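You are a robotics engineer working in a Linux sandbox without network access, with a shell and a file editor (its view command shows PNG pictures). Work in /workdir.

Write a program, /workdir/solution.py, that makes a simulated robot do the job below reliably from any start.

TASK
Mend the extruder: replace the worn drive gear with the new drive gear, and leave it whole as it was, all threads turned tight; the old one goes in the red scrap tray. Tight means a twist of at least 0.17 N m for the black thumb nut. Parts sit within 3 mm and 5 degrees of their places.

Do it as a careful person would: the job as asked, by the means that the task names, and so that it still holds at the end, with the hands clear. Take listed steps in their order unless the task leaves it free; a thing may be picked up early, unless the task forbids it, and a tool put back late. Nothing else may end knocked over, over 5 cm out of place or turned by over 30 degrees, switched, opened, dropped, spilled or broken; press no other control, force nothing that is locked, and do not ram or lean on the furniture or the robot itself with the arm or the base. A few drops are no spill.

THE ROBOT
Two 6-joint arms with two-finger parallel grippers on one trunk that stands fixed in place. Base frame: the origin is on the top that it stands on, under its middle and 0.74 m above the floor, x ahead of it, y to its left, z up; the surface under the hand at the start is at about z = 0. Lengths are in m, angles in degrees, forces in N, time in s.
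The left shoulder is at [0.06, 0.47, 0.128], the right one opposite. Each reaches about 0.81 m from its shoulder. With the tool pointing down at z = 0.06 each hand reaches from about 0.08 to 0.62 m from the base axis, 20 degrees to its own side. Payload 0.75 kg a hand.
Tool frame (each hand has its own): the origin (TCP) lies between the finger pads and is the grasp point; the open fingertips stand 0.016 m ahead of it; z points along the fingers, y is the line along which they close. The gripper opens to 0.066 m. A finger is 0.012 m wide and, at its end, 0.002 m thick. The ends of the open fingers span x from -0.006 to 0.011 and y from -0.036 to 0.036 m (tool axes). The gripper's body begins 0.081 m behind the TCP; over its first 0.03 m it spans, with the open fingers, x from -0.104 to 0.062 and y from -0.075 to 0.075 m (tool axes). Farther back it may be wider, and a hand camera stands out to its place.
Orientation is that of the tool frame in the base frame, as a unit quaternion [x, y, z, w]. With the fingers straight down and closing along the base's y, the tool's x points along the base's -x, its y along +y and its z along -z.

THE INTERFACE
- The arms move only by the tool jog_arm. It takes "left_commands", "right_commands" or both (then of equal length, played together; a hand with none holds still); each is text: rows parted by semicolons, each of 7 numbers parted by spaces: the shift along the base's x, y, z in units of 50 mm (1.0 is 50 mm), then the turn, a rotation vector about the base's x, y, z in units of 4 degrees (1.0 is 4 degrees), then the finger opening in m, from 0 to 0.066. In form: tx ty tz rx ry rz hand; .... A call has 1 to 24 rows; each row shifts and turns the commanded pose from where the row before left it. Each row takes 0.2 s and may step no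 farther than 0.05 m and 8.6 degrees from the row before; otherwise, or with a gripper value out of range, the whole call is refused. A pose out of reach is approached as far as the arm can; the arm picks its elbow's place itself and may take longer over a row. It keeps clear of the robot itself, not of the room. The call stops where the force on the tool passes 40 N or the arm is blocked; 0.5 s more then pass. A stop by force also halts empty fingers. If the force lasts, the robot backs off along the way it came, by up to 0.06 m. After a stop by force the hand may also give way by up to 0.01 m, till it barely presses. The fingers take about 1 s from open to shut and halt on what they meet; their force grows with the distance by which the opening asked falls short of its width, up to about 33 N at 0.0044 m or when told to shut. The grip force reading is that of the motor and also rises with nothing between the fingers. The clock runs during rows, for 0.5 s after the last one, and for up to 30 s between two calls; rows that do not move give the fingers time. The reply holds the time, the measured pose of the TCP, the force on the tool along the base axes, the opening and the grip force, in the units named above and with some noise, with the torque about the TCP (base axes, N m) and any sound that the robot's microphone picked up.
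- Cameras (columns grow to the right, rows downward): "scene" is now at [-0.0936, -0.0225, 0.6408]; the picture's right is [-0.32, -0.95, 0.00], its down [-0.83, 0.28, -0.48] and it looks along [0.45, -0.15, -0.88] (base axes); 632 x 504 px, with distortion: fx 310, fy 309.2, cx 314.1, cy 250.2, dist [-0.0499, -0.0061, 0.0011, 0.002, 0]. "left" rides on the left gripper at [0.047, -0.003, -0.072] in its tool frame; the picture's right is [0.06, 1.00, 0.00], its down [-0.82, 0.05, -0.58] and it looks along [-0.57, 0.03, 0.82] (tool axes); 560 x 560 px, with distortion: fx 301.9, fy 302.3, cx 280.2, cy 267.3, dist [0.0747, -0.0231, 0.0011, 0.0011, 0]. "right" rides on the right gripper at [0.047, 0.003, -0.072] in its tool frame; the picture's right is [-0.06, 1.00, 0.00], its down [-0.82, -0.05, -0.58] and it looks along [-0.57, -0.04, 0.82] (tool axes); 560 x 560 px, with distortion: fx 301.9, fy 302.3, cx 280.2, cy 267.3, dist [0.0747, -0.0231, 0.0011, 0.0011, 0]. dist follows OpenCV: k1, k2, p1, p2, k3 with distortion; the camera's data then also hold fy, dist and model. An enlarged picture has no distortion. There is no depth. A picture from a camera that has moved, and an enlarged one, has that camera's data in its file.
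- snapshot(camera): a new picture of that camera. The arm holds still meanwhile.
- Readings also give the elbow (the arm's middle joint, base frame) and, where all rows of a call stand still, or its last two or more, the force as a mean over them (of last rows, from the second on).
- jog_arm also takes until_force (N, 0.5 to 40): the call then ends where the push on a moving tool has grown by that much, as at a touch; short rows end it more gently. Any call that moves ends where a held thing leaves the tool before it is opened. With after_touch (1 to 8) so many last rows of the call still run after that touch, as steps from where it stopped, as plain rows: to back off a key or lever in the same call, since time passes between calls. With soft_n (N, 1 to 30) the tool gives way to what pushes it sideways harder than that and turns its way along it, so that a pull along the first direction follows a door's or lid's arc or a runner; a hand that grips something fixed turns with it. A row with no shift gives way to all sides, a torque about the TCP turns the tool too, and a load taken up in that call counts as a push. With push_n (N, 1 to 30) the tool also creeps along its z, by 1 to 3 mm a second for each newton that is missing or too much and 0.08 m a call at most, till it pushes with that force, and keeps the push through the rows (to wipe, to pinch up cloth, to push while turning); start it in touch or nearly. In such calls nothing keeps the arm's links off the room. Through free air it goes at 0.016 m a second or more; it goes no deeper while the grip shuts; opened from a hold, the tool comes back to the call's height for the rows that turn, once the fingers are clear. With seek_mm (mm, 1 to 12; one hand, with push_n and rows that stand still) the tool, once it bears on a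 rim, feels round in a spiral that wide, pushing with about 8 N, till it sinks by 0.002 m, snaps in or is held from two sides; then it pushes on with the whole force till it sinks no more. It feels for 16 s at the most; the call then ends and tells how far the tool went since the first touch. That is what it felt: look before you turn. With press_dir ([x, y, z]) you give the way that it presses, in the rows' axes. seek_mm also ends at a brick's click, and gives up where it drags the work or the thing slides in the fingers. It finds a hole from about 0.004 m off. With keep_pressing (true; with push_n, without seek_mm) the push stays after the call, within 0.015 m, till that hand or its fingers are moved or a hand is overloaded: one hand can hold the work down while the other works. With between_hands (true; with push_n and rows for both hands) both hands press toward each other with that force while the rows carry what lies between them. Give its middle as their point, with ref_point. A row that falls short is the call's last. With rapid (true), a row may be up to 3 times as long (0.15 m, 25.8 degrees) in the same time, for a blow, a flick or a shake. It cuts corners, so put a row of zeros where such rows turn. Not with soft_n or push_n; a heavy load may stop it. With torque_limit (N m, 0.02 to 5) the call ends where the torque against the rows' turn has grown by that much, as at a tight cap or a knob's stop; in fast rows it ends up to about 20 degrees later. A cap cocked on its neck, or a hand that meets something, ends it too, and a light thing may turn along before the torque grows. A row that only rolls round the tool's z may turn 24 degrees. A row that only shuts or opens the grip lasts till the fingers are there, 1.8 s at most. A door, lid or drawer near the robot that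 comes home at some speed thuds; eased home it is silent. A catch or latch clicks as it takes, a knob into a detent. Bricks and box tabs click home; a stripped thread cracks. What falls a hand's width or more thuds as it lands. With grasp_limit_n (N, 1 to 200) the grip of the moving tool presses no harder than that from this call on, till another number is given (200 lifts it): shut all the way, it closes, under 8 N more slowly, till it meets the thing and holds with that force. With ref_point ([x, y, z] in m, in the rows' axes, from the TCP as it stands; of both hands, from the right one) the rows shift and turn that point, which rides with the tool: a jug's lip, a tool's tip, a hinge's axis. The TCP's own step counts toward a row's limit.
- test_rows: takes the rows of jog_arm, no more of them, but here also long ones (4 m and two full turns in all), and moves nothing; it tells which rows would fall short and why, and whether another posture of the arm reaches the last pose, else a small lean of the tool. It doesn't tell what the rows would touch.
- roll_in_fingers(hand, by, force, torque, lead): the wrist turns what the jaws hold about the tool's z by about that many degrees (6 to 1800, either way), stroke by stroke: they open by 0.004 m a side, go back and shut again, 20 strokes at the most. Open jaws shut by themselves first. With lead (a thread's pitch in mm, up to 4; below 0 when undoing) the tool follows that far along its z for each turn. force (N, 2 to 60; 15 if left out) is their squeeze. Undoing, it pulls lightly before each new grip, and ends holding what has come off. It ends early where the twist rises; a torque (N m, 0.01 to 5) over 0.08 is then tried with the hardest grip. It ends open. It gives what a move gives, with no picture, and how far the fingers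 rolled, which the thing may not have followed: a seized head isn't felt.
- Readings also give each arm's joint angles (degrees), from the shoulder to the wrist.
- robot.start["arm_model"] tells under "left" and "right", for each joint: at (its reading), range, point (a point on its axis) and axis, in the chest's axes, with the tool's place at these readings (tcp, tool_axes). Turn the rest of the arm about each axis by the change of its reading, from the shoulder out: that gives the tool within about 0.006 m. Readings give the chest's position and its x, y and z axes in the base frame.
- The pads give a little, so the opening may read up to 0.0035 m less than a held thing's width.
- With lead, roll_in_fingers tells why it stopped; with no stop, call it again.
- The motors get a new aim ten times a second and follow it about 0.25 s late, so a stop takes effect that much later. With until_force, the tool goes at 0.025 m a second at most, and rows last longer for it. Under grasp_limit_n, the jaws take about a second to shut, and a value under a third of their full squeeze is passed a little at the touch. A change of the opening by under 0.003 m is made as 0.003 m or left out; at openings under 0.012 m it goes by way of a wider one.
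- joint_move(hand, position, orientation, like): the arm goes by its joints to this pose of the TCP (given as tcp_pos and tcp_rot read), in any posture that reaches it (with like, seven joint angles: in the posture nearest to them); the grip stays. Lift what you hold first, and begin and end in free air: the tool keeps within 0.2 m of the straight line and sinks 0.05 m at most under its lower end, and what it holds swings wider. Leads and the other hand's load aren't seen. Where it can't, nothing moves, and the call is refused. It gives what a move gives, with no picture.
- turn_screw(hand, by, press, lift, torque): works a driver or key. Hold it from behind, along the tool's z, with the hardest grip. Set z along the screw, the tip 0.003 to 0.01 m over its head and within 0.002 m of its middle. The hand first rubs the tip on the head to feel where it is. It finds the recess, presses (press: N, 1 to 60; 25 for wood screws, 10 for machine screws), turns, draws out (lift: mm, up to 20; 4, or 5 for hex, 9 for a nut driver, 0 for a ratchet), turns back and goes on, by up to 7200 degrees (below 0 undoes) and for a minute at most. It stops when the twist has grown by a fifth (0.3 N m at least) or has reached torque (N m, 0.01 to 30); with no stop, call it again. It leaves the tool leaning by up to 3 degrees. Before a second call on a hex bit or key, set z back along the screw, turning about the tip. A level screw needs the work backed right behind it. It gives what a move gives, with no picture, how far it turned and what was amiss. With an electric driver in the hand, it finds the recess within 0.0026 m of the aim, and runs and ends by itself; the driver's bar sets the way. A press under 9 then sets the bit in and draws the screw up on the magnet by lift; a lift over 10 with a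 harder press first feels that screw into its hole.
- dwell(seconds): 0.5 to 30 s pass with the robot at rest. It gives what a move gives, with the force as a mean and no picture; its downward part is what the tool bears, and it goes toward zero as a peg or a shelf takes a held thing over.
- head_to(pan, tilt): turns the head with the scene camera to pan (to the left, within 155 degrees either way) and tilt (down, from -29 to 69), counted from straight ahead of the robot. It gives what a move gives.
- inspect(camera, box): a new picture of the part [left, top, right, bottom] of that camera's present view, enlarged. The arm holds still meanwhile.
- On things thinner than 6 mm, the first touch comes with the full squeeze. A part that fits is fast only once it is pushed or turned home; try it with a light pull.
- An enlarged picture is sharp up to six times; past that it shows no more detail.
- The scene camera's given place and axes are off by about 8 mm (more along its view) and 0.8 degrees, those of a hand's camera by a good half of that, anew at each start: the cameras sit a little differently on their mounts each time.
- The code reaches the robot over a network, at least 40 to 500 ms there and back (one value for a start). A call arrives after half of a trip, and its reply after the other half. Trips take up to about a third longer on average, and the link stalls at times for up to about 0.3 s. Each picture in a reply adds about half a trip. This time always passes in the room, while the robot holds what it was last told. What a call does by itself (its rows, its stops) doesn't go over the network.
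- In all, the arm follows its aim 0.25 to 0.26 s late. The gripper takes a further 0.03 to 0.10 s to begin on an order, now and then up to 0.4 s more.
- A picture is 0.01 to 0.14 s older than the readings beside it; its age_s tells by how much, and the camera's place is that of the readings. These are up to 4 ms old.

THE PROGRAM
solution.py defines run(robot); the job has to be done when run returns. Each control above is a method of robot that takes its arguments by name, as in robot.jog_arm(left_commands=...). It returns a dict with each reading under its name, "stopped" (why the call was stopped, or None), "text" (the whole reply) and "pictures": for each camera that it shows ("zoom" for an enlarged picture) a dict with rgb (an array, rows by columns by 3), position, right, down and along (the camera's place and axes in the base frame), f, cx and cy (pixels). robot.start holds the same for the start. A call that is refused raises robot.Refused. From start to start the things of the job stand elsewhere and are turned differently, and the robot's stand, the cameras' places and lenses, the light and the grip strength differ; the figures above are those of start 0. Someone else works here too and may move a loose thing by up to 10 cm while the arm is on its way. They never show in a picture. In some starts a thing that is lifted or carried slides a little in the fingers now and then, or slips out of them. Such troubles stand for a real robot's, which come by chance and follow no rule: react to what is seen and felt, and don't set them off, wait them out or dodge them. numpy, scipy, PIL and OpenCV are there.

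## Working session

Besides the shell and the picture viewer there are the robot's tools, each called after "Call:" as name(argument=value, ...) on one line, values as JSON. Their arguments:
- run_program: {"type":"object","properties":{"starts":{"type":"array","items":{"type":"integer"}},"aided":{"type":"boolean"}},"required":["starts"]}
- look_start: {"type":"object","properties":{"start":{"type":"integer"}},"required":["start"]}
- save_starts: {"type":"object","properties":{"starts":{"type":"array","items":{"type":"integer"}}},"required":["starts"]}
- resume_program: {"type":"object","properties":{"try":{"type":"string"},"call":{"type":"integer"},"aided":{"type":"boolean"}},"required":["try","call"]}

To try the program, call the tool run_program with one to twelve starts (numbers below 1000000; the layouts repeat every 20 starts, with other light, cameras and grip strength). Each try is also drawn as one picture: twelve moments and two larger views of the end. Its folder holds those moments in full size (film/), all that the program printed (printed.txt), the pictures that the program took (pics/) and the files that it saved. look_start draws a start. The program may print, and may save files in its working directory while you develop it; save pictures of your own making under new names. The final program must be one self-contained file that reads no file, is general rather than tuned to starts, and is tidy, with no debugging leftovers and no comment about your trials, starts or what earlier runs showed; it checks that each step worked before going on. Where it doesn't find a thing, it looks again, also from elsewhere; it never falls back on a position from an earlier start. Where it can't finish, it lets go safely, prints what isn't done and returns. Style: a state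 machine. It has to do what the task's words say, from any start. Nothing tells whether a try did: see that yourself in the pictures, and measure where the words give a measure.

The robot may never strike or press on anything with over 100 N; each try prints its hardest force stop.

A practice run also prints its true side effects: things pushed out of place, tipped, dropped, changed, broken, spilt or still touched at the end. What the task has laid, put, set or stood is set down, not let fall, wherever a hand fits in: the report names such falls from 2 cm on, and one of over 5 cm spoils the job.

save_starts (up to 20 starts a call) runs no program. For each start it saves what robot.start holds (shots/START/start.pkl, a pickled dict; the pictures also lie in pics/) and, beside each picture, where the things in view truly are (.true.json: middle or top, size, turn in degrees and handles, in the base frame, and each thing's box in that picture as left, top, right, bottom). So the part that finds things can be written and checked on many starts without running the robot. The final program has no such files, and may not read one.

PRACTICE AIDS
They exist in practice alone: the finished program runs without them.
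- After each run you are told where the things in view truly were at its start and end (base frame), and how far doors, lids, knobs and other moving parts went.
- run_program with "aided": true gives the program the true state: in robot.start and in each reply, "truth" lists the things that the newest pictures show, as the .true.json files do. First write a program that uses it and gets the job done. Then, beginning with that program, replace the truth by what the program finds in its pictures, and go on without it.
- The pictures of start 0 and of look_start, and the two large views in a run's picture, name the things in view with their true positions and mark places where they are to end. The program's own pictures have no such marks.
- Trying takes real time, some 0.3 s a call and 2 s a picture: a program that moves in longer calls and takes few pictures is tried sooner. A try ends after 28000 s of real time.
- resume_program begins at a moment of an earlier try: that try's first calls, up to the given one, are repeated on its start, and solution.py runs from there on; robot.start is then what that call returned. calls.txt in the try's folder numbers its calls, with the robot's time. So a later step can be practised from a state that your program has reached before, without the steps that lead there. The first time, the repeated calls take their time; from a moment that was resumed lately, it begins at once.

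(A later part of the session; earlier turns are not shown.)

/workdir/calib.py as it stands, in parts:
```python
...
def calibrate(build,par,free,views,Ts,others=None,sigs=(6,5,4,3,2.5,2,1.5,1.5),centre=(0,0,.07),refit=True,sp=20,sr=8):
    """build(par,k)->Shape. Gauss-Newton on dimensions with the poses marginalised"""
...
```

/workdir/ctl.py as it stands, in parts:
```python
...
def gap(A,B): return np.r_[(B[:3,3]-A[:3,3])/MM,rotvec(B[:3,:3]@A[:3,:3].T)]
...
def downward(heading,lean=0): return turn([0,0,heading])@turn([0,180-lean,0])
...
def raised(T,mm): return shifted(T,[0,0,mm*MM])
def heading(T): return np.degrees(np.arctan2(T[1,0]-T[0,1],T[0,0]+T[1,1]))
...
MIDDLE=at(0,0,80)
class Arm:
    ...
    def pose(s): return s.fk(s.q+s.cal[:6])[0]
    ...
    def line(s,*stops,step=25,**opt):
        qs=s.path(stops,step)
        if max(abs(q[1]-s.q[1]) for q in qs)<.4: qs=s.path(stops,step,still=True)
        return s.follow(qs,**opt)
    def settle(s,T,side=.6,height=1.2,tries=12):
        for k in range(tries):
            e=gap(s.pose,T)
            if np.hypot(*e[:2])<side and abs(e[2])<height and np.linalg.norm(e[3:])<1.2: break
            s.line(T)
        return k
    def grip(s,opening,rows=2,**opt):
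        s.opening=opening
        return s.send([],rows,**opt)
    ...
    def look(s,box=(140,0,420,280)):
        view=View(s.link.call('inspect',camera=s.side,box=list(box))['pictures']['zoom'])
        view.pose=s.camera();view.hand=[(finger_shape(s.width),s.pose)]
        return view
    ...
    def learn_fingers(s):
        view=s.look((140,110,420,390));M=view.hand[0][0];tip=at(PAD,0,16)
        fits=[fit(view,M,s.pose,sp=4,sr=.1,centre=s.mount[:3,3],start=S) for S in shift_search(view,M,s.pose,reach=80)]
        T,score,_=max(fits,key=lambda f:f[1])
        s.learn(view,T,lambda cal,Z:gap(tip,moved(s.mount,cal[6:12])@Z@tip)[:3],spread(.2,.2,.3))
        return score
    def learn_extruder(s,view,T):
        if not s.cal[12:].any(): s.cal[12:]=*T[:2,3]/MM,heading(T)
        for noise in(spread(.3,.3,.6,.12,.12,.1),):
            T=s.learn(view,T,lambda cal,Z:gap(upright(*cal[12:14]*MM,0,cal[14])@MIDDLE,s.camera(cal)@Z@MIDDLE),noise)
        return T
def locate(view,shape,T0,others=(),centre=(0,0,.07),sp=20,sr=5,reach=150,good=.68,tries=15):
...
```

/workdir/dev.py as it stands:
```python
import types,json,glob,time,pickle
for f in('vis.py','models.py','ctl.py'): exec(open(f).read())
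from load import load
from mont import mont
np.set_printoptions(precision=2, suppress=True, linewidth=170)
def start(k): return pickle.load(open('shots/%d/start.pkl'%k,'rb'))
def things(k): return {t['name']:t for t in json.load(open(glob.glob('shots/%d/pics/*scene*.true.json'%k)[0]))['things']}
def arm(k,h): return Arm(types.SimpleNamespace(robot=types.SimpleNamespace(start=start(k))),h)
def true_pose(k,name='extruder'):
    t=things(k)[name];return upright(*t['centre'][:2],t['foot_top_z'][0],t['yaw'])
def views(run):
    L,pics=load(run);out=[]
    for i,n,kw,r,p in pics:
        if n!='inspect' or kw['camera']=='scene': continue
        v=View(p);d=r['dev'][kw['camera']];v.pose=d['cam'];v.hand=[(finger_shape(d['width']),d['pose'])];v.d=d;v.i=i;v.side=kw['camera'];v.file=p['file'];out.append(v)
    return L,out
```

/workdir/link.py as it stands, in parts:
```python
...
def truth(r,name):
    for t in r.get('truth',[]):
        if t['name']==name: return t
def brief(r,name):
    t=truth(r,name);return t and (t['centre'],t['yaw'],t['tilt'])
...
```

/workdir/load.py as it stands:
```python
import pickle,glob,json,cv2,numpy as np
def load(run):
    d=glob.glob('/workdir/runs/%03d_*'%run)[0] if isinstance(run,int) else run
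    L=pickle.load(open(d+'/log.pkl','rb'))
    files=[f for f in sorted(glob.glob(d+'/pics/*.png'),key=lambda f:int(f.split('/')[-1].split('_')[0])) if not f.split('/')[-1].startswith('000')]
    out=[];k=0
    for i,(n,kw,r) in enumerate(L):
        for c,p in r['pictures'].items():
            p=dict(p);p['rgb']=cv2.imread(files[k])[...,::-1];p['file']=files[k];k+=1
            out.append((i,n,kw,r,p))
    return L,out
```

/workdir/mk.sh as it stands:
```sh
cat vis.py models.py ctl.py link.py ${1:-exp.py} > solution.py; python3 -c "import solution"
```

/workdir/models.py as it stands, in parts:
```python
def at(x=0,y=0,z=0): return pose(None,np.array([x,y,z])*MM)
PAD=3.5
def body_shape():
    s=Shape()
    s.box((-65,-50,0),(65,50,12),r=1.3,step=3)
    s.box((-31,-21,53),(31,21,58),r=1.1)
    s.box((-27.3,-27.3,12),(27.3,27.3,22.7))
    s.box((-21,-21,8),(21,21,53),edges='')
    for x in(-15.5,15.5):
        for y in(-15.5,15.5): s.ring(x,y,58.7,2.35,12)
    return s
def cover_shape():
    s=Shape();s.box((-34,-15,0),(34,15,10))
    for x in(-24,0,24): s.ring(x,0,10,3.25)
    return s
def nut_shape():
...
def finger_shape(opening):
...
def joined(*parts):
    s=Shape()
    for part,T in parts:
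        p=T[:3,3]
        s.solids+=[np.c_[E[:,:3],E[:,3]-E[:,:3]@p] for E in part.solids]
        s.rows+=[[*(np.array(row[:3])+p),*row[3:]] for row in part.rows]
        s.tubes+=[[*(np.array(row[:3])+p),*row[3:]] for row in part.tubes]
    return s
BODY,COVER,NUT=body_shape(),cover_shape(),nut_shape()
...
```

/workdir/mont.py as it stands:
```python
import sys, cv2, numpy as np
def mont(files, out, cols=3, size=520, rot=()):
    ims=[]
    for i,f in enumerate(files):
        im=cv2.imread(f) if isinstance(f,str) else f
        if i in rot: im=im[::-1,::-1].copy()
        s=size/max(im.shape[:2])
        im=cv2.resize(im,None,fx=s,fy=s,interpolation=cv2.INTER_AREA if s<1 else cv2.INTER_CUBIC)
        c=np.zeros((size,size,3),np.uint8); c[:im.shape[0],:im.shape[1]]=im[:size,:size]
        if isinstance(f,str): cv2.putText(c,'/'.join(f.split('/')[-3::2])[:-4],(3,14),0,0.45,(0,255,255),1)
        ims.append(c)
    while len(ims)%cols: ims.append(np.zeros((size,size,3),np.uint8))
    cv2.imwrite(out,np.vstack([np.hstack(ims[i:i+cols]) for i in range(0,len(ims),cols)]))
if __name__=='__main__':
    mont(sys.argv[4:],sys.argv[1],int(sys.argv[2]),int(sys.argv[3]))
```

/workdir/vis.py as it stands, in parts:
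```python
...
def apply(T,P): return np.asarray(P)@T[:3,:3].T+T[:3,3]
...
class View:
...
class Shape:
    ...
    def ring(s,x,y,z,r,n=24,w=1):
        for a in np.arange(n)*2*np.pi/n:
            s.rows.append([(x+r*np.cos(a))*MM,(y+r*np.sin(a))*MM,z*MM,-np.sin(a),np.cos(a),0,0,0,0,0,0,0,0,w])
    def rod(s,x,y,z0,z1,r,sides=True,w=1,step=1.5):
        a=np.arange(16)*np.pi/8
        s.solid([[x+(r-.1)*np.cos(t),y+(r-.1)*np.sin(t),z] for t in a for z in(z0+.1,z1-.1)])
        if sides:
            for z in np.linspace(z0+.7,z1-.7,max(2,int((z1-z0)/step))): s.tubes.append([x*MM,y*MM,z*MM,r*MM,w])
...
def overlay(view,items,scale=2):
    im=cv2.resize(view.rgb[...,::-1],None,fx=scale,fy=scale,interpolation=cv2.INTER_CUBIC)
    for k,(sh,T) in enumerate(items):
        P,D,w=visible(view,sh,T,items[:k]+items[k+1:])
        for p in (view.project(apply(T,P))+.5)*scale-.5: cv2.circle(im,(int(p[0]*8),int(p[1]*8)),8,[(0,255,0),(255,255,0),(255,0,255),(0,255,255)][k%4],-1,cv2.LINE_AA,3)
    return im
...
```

View /workdir/tmp/a.png

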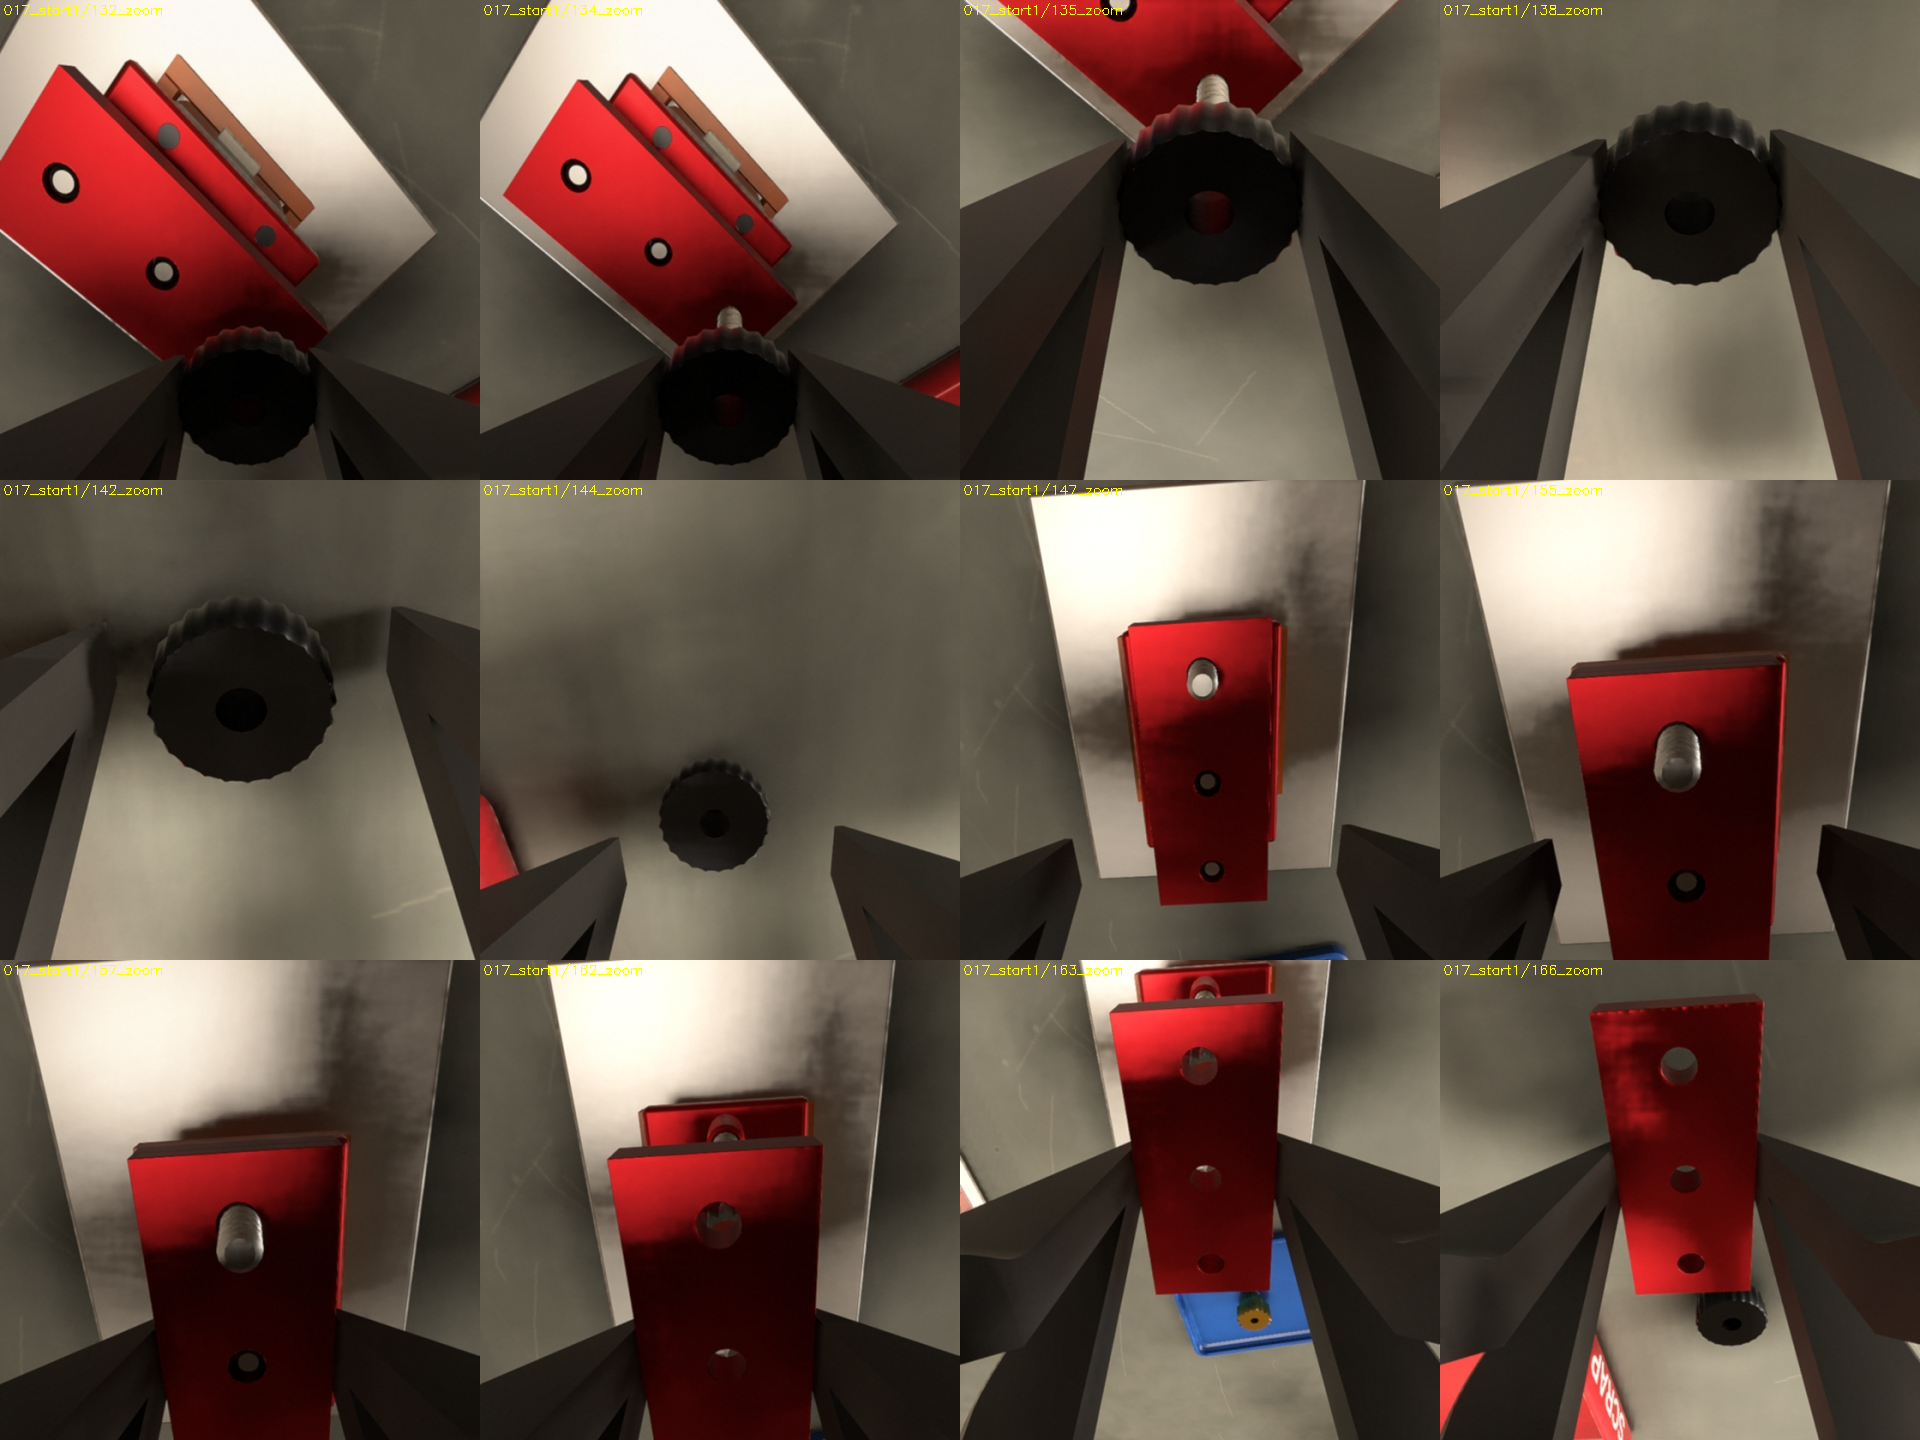

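View /workdir/tmp/b.png

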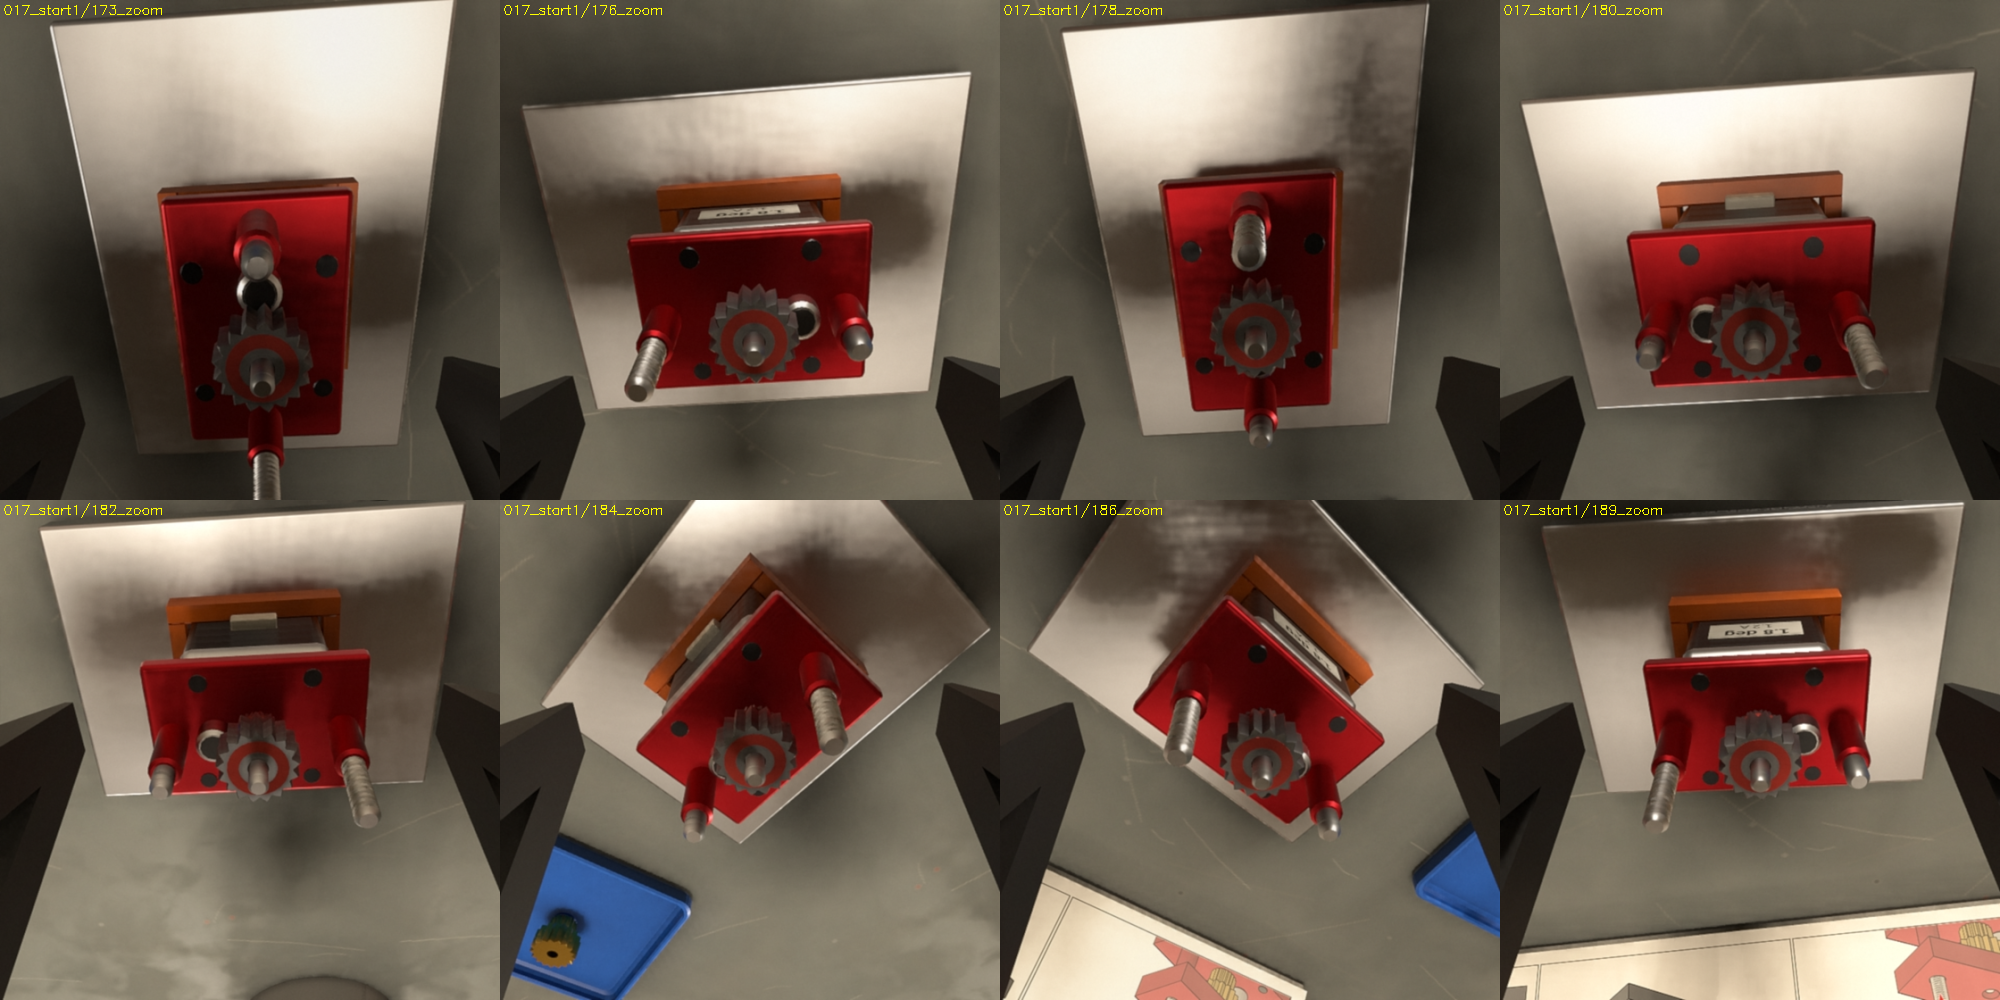

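```bash
cd /workdir; cat > an10.py <<'EOF'
exec(open('dev.py').read())
from calib import calibrate,tri
import load as ld
def views2(run):
    d=glob.glob('/workdir/runs/%03d_*'%run)[0];L=pickle.load(open(d+'/log.pkl','rb'))
    ins=[(i,kw,r) for i,(n,kw,r) in enumerate(L) if n=='inspect']
    files=sorted(glob.glob(d+'/pics/*zoom.png'),key=lambda f:int(f.split('/')[-1].split('_')[0]))[-len(ins):];out=[]
    for (i,kw,r),f in zip(ins,files):
        p=dict(r['pictures']['zoom']);p['rgb']=cv2.imread(f)[...,::-1];v=View(p);v.file=f;v.side=kw['camera']
        if v.side!='scene': dv=r['dev'][v.side];v.pose=dv['cam'];v.hand=[(finger_shape(dv['width']),dv['pose'])];v.d=dv
        out.append(v)
    return pickle.load(open(d+'/snaps.pkl','rb'))[-1]['mem'],out
mem,V=views2(17);E=mem['E'];W=V[-8:]
Ts=[]
for v in W:
    T,sc,_=locate(v,BODY,E,v.hand,good=.55,tries=3);Ts.append(T);print(sc,gap(E@MIDDLE,T@MIDDLE))
def model(p,k=0):
    s=joined((BODY,at()))
    for x,r,z,tr in((-24,p['r1'],p['z1'],p['t1']),(0,p['r2'],p['z2'],p['t2']),(24,p['r3'],p['z3'],p['t3'])):
        s.rod(x,0,79.5,{-24:85,0:85,24:99}[x],r);s.ring(x,0,z,tr,12)
    for x in(-24,24): s.rod(x,0,58,78,p['sr']);s.ring(x,0,p['sz'],p['sr'],16)
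    s.rod(0,0,66,77.5,10,sides=False);s.ring(0,0,p['gz'],p['ga'],24);s.ring(0,0,p['gz'],p['gb'],16)
    s.ring(p['ix'],0,p['iz'],p['ir'],24)
    return s
par=dict(r1=3,r2=2.5,r3=3,z1=88,z2=88,z3=102,t1=1.9,t2=1.7,t3=1.9,sr=4,sz=79,gz=78,ga=6.3,gb=4,ix=-13.5,iz=63,ir=5.5)
calibrate(model,par,list(par),W,Ts,[v.hand for v in W],sigs=(4,4,3,3,2.5,2,1.5,1.5))
M=model(par);mont([overlay(W[i],[(M,Ts[i])]+W[i].hand,3)[400:1500,300:1400] for i in(1,3,5)],'tmp/a.png',3,660)
EOF
sed -n '/^def views2/,/return pickle/p' an10.py >> dev.py; python3 an10.py
```

```text
0.7142089166145018 [-0.04  0.42 -0.16 -0.66 -0.12  0.1 ]
0.7665890301126205 [-0.23 -0.12 -0.22 -0.01 -0.3   0.08]
0.7843364034138435 [-0.09  0.14 -0.62 -0.21 -0.09  0.1 ]
0.7029939691647644 [ 0.91 -0.23  0.7   0.03  0.76  0.17]
0.6865678980435229 [ 0.43 -0.1   0.26  0.02  0.9   0.13]
0.5899390012370571 [ 1.5   0.6  -0.34 -0.02  1.59  0.09]
0.6455807154795437 [-0.01 -0.25 -0.78  0.07 -0.55  0.06]
0.6998257168087746 [ 0.14 -0.11 -0.19 -0.1  -0.53  0.03]
r1=2.92(0.04) r2=2.55(0.04) r3=3.10(0.02) z1=88.55(0.10) z2=88.94(0.09) z3=103.47(0.10) t1=1.91(0.03) t2=1.85(0.03) t3=1.96(0.03) sr=4.45(0.01) sz=78.80(0.07) gz=77.07(4.47) ga=6.35(4.47) gb=4.21(4.47) ix=-12.89(0.07) iz=64.62(0.12) ir=4.77(0.04)
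scores [0.71 0.75 0.75 0.67 0.69 0.61 0.64 0.72]
```

View /workdir/tmp/a.png

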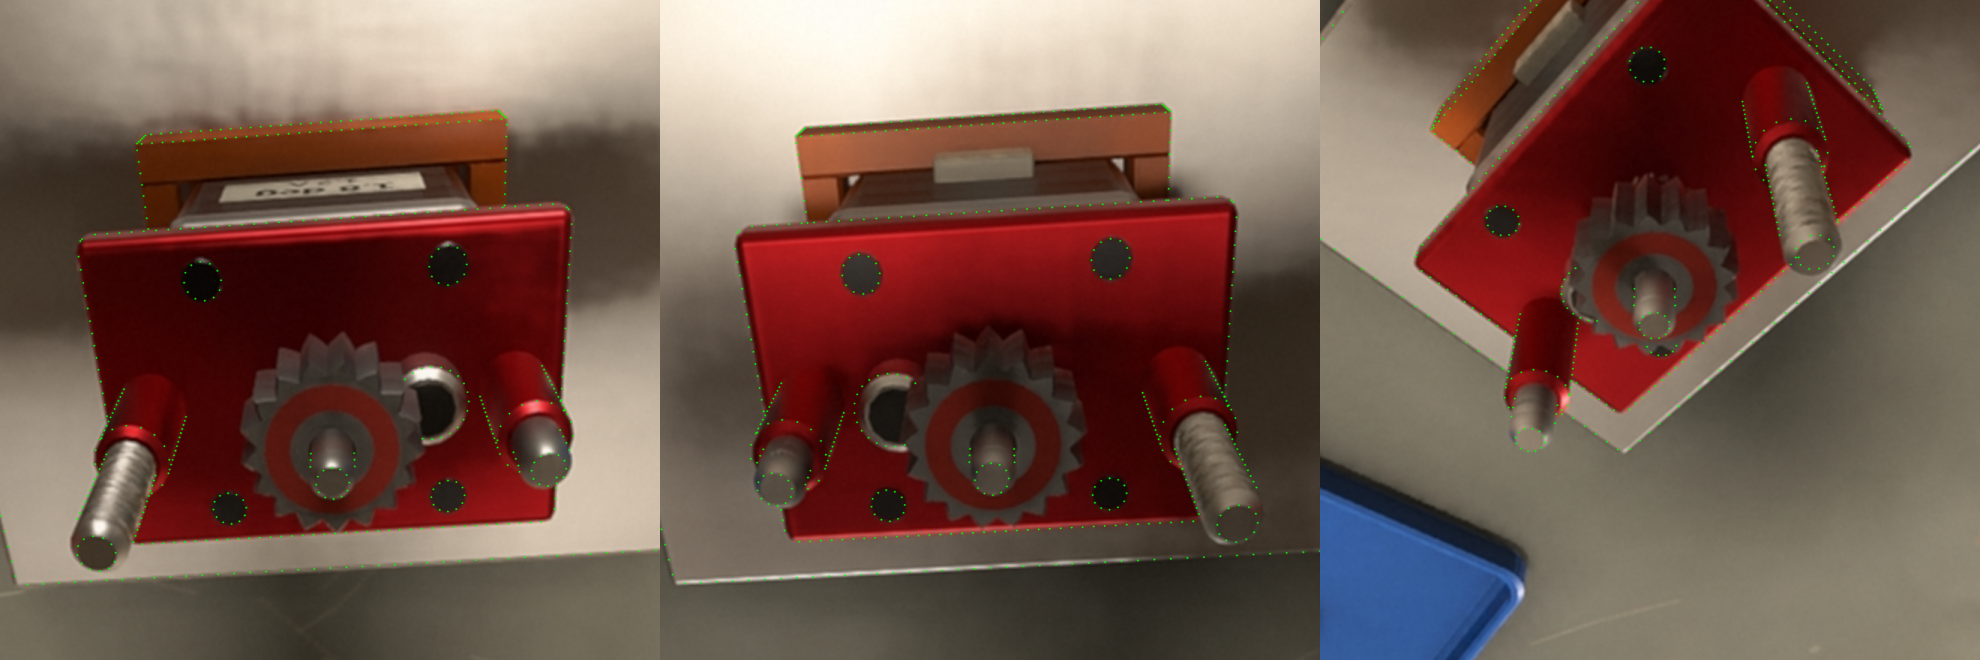

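```bash
cd /workdir; python3 - <<'EOF'
s=open('models.py').read()
s=s.replace("""        for y in(-15.5,15.5): s.ring(x,y,58.7,2.35,12)
""","""        for y in(-15.5,15.5): s.ring(x,y,58.7,2.35,12)
    for x,r,z in((-24,3,88.5),(0,2.5,88.9),(24,3,103.4)):
        s.rod(x,0,79.5 if x else 62,z-3.5,r);s.ring(x,0,z,1.9,16)
        if x: s.rod(x,0,58,78.8,4.4,w=.3)
    s.ring(-13,0,64.6,4.8,24,w=.5)
""")
open('models.py','w').write(s)
EOF
cat > exp.py <<'EOF'
RESUME=(17,149)
def main(K):
    A=K.arms['right'];L=K.arms['left'];E=K.mem['E'];yaw=heading(E)
    def st(tag,*names): print(K.n,tag,A.width,A.force,[brief(K.last,n) for n in names])
    A.opening=.04
    G=pose(downward(yaw+180),apply(E,[0,0,.067+.016]))@at(-PAD)
    A.line(raised(G,50));A.line(raised(G,20),G,step=8);print(A.settle(G));A.look();A.grip(0,1);A.look((175,120,385,330));st('gripped','worn drive gear')
    for dz in(5,10,20,30,45):
        A.line(raised(G,dz),step=5,learn=False);print(gap(G,A.pose),A.force)
    A.line(raised(G,60));A.look((175,120,385,330));st('up','worn drive gear','extruder')
    P=pose(downward(70),[.255,-.187,.004+.009+.016])
    A.line(raised(P,120),raised(P,60),step=30);A.look((0,0,560,560));A.line(raised(P,15),raised(P,-1),step=8);print(gap(A.pose,P),A.force)
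    A.grip(.04,3);A.line(raised(P,40));A.look();st('','worn drive gear');A.line(raised(P,140));A.look((70,0,490,420))
    A.opening=.066;A.line(pose(downward(60),[0.2,-0.33,0.2]))
    A=L;print('fingers',A.learn_fingers())
    for h in(yaw,yaw+90,yaw-90):
        A.line(pose(downward(h),apply(E,[0,0,.15])))
        v=A.look();T,sc,_=locate(v,BODY,E,v.hand,good=.62);E=A.learn_extruder(v,T);print(sc,E[:3,3],A.cal[:12])
    K.mem['EL']=E
    g=truth(K.robot.start,'new drive gear') or dict(centre=[.234,.17,0])
    for h,z in((-60,.15),(-60,.08),(30,.08),(-150,.08),(-60,.06)):
        A.line(pose(downward(h),[.234+E[0,3]-.238,.17+E[1,3],z]));A.look() if z>.1 else A.look((195,40,365,210))
EOF
sh mk.sh
```

```text
(no output)
```

Call:
resume_program(try="017_start1", call=149, aided=true)

```text
start 1: the program ran to its end; ended at 420 s after 43 calls; force stops 0; side effects: none; picture: runs/018_start1/film.png
truly, at the start (base frame, m): extruder middle [0.238, 0.0, 0.051], turned -96.0 degrees; new drive gear middle [0.234, 0.17, 0.016], turned -86.0 degrees; extruder cover middle [0.238, 0.0, 0.084], turned -96.0 degrees; black thumb nut middle [0.236, -0.024, 0.096], turned -96.0 degrees; scrap top [0.24, -0.185, 0.004], turned -105.0 degrees; extruder leaflet middle [0.476, -0.073, 0.133], turned -90.0 degrees; red scrap tray middle [0.24, -0.185, 0.013], turned -105.0 degrees; blue parts tray middle [0.234, 0.17, 0.006], turned -86.0 degrees; teal refill coil middle [0.45, 0.42, 0.018], turned -172.0 degrees
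truly, at the end (base frame, m): extruder middle [0.238, 0.0, 0.051], turned -96.0 degrees; new drive gear middle [0.234, 0.17, 0.016], turned -86.0 degrees; extruder cover middle [0.116, -0.27, 0.005], turned -108.0 degrees; black thumb nut middle [0.125, -0.198, 0.007], turned -70.0 degrees; worn drive gear middle [0.237, -0.184, 0.014], turned -109.0 degrees; scrap top [0.24, -0.185, 0.004], turned -105.0 degrees; blue parts tray middle [0.234, 0.17, 0.006], turned -86.0 degrees; red scrap tray middle [0.24, -0.185, 0.013], turned -105.0 degrees; teal refill coil middle [0.45, 0.42, 0.018], turned -172.0 degrees; extruder leaflet middle [0.476, -0.073, 0.133], turned -90.0 degrees
2
156 gripped 0.0202 [-1.7 -4.2 -0.1] [([0.238, 0.0, 0.068], -96.0, 0)]
[ 0.08 -0.07  3.78  0.06 -0.04 -0.15] [ -3.6 -10.6  -5.1]
[ 0.32  0.32  7.87 -0.07 -0.08  0.01] [ -3.3 -11.4  -5.8]
[ 0.26  0.23 16.94 -0.21  0.05 -0.03] [-0.8 -1.  -8.9]
[ 0.47  0.55 25.78 -0.38  0.13 -0.04] [-0.8 -1.1 -8.7]
[ 0.88  1.28 41.83 -0.2   0.08 -0.26] [ 0.  -0.2 -7.8]
163 up 0.0202 [-0.5 -1.2 -8.3] [([0.239, 0.002, 0.127], -96.0, 0), ([0.238, 0.0, 0.051], -96.0, 0)]
[ 0.41  0.33  0.6   0.12 -0.07  0.19] [1.4 2.4 8.5]
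169  0.04 [ 0.8  0.5 -8.7] [([0.237, -0.184, 0.014], -109.0, 0)]
fingers 0.9531321091355061
0.7660202048086653 [ 0.23 -0.    0.  ] [-0.   -0.24  0.07  1.14  1.29 -0.02  4.72  3.57 -3.85 -0.06  0.09 -0.05]
0.7849220795623881 [ 0.23 -0.    0.  ] [-0.17 -0.26  0.2   1.32  0.94 -0.03  4.24  3.57 -4.11 -0.05  0.4  -0.05]
0.7182959877837912 [ 0.23 -0.    0.  ] [-0.07 -0.29  0.35  1.18  0.93 -0.95  3.96  3.84 -4.12  0.07  0.41 -0.04]
```

```bash
cd /workdir; python3 mont.py tmp/a.png 5 400 $(ls runs/018_start1/pics/*zoom.png | tail -15)
```

```text
(no output)
```

View /workdir/tmp/a.png

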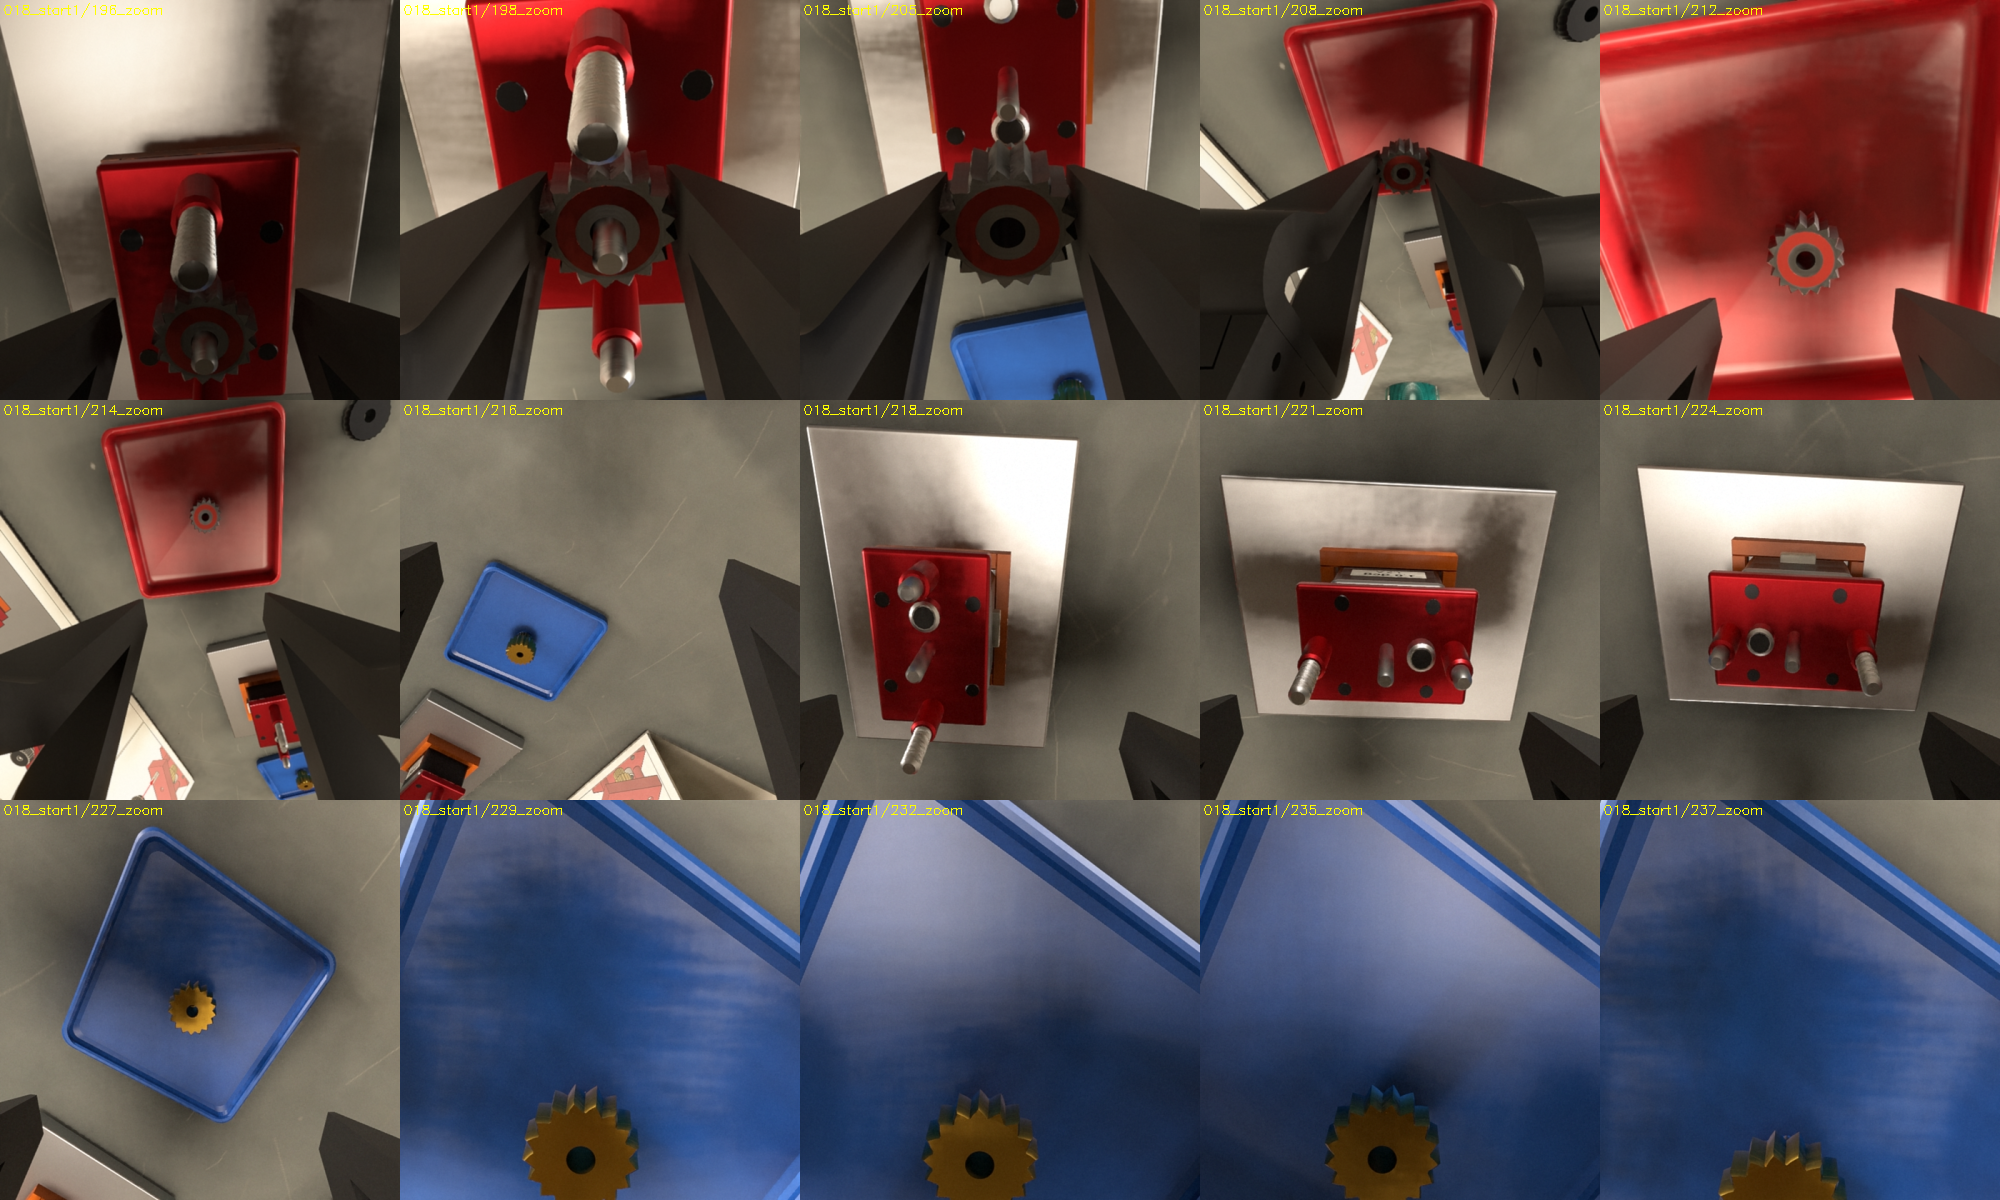

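```bash
cd /workdir; python3 - <<'EOF'
import cv2
from mont import mont
def crop(f,x,y,r): return cv2.imread(f)[max(0,y-r):y+r,max(0,x-r):x+r]
d='runs/018_start1/pics/';e='runs/017_start1/pics/'
import numpy as np
g=lambda im:(255*(im/255.)**.55).astype(np.uint8)
mont([g(crop(d+'229_zoom.png',255,460,100)),g(crop(d+'205_zoom.png',290,310,120)),g(crop(d+'216_zoom.png',168,345,40)),g(crop(e+'138_zoom.png',290,230,130)),g(crop(e+'166_zoom.png',340,415,60)),g(crop(e+'184_zoom.png',65,490,50))],'tmp/a.png',3,520)
EOF
```

```text
(no output)
```

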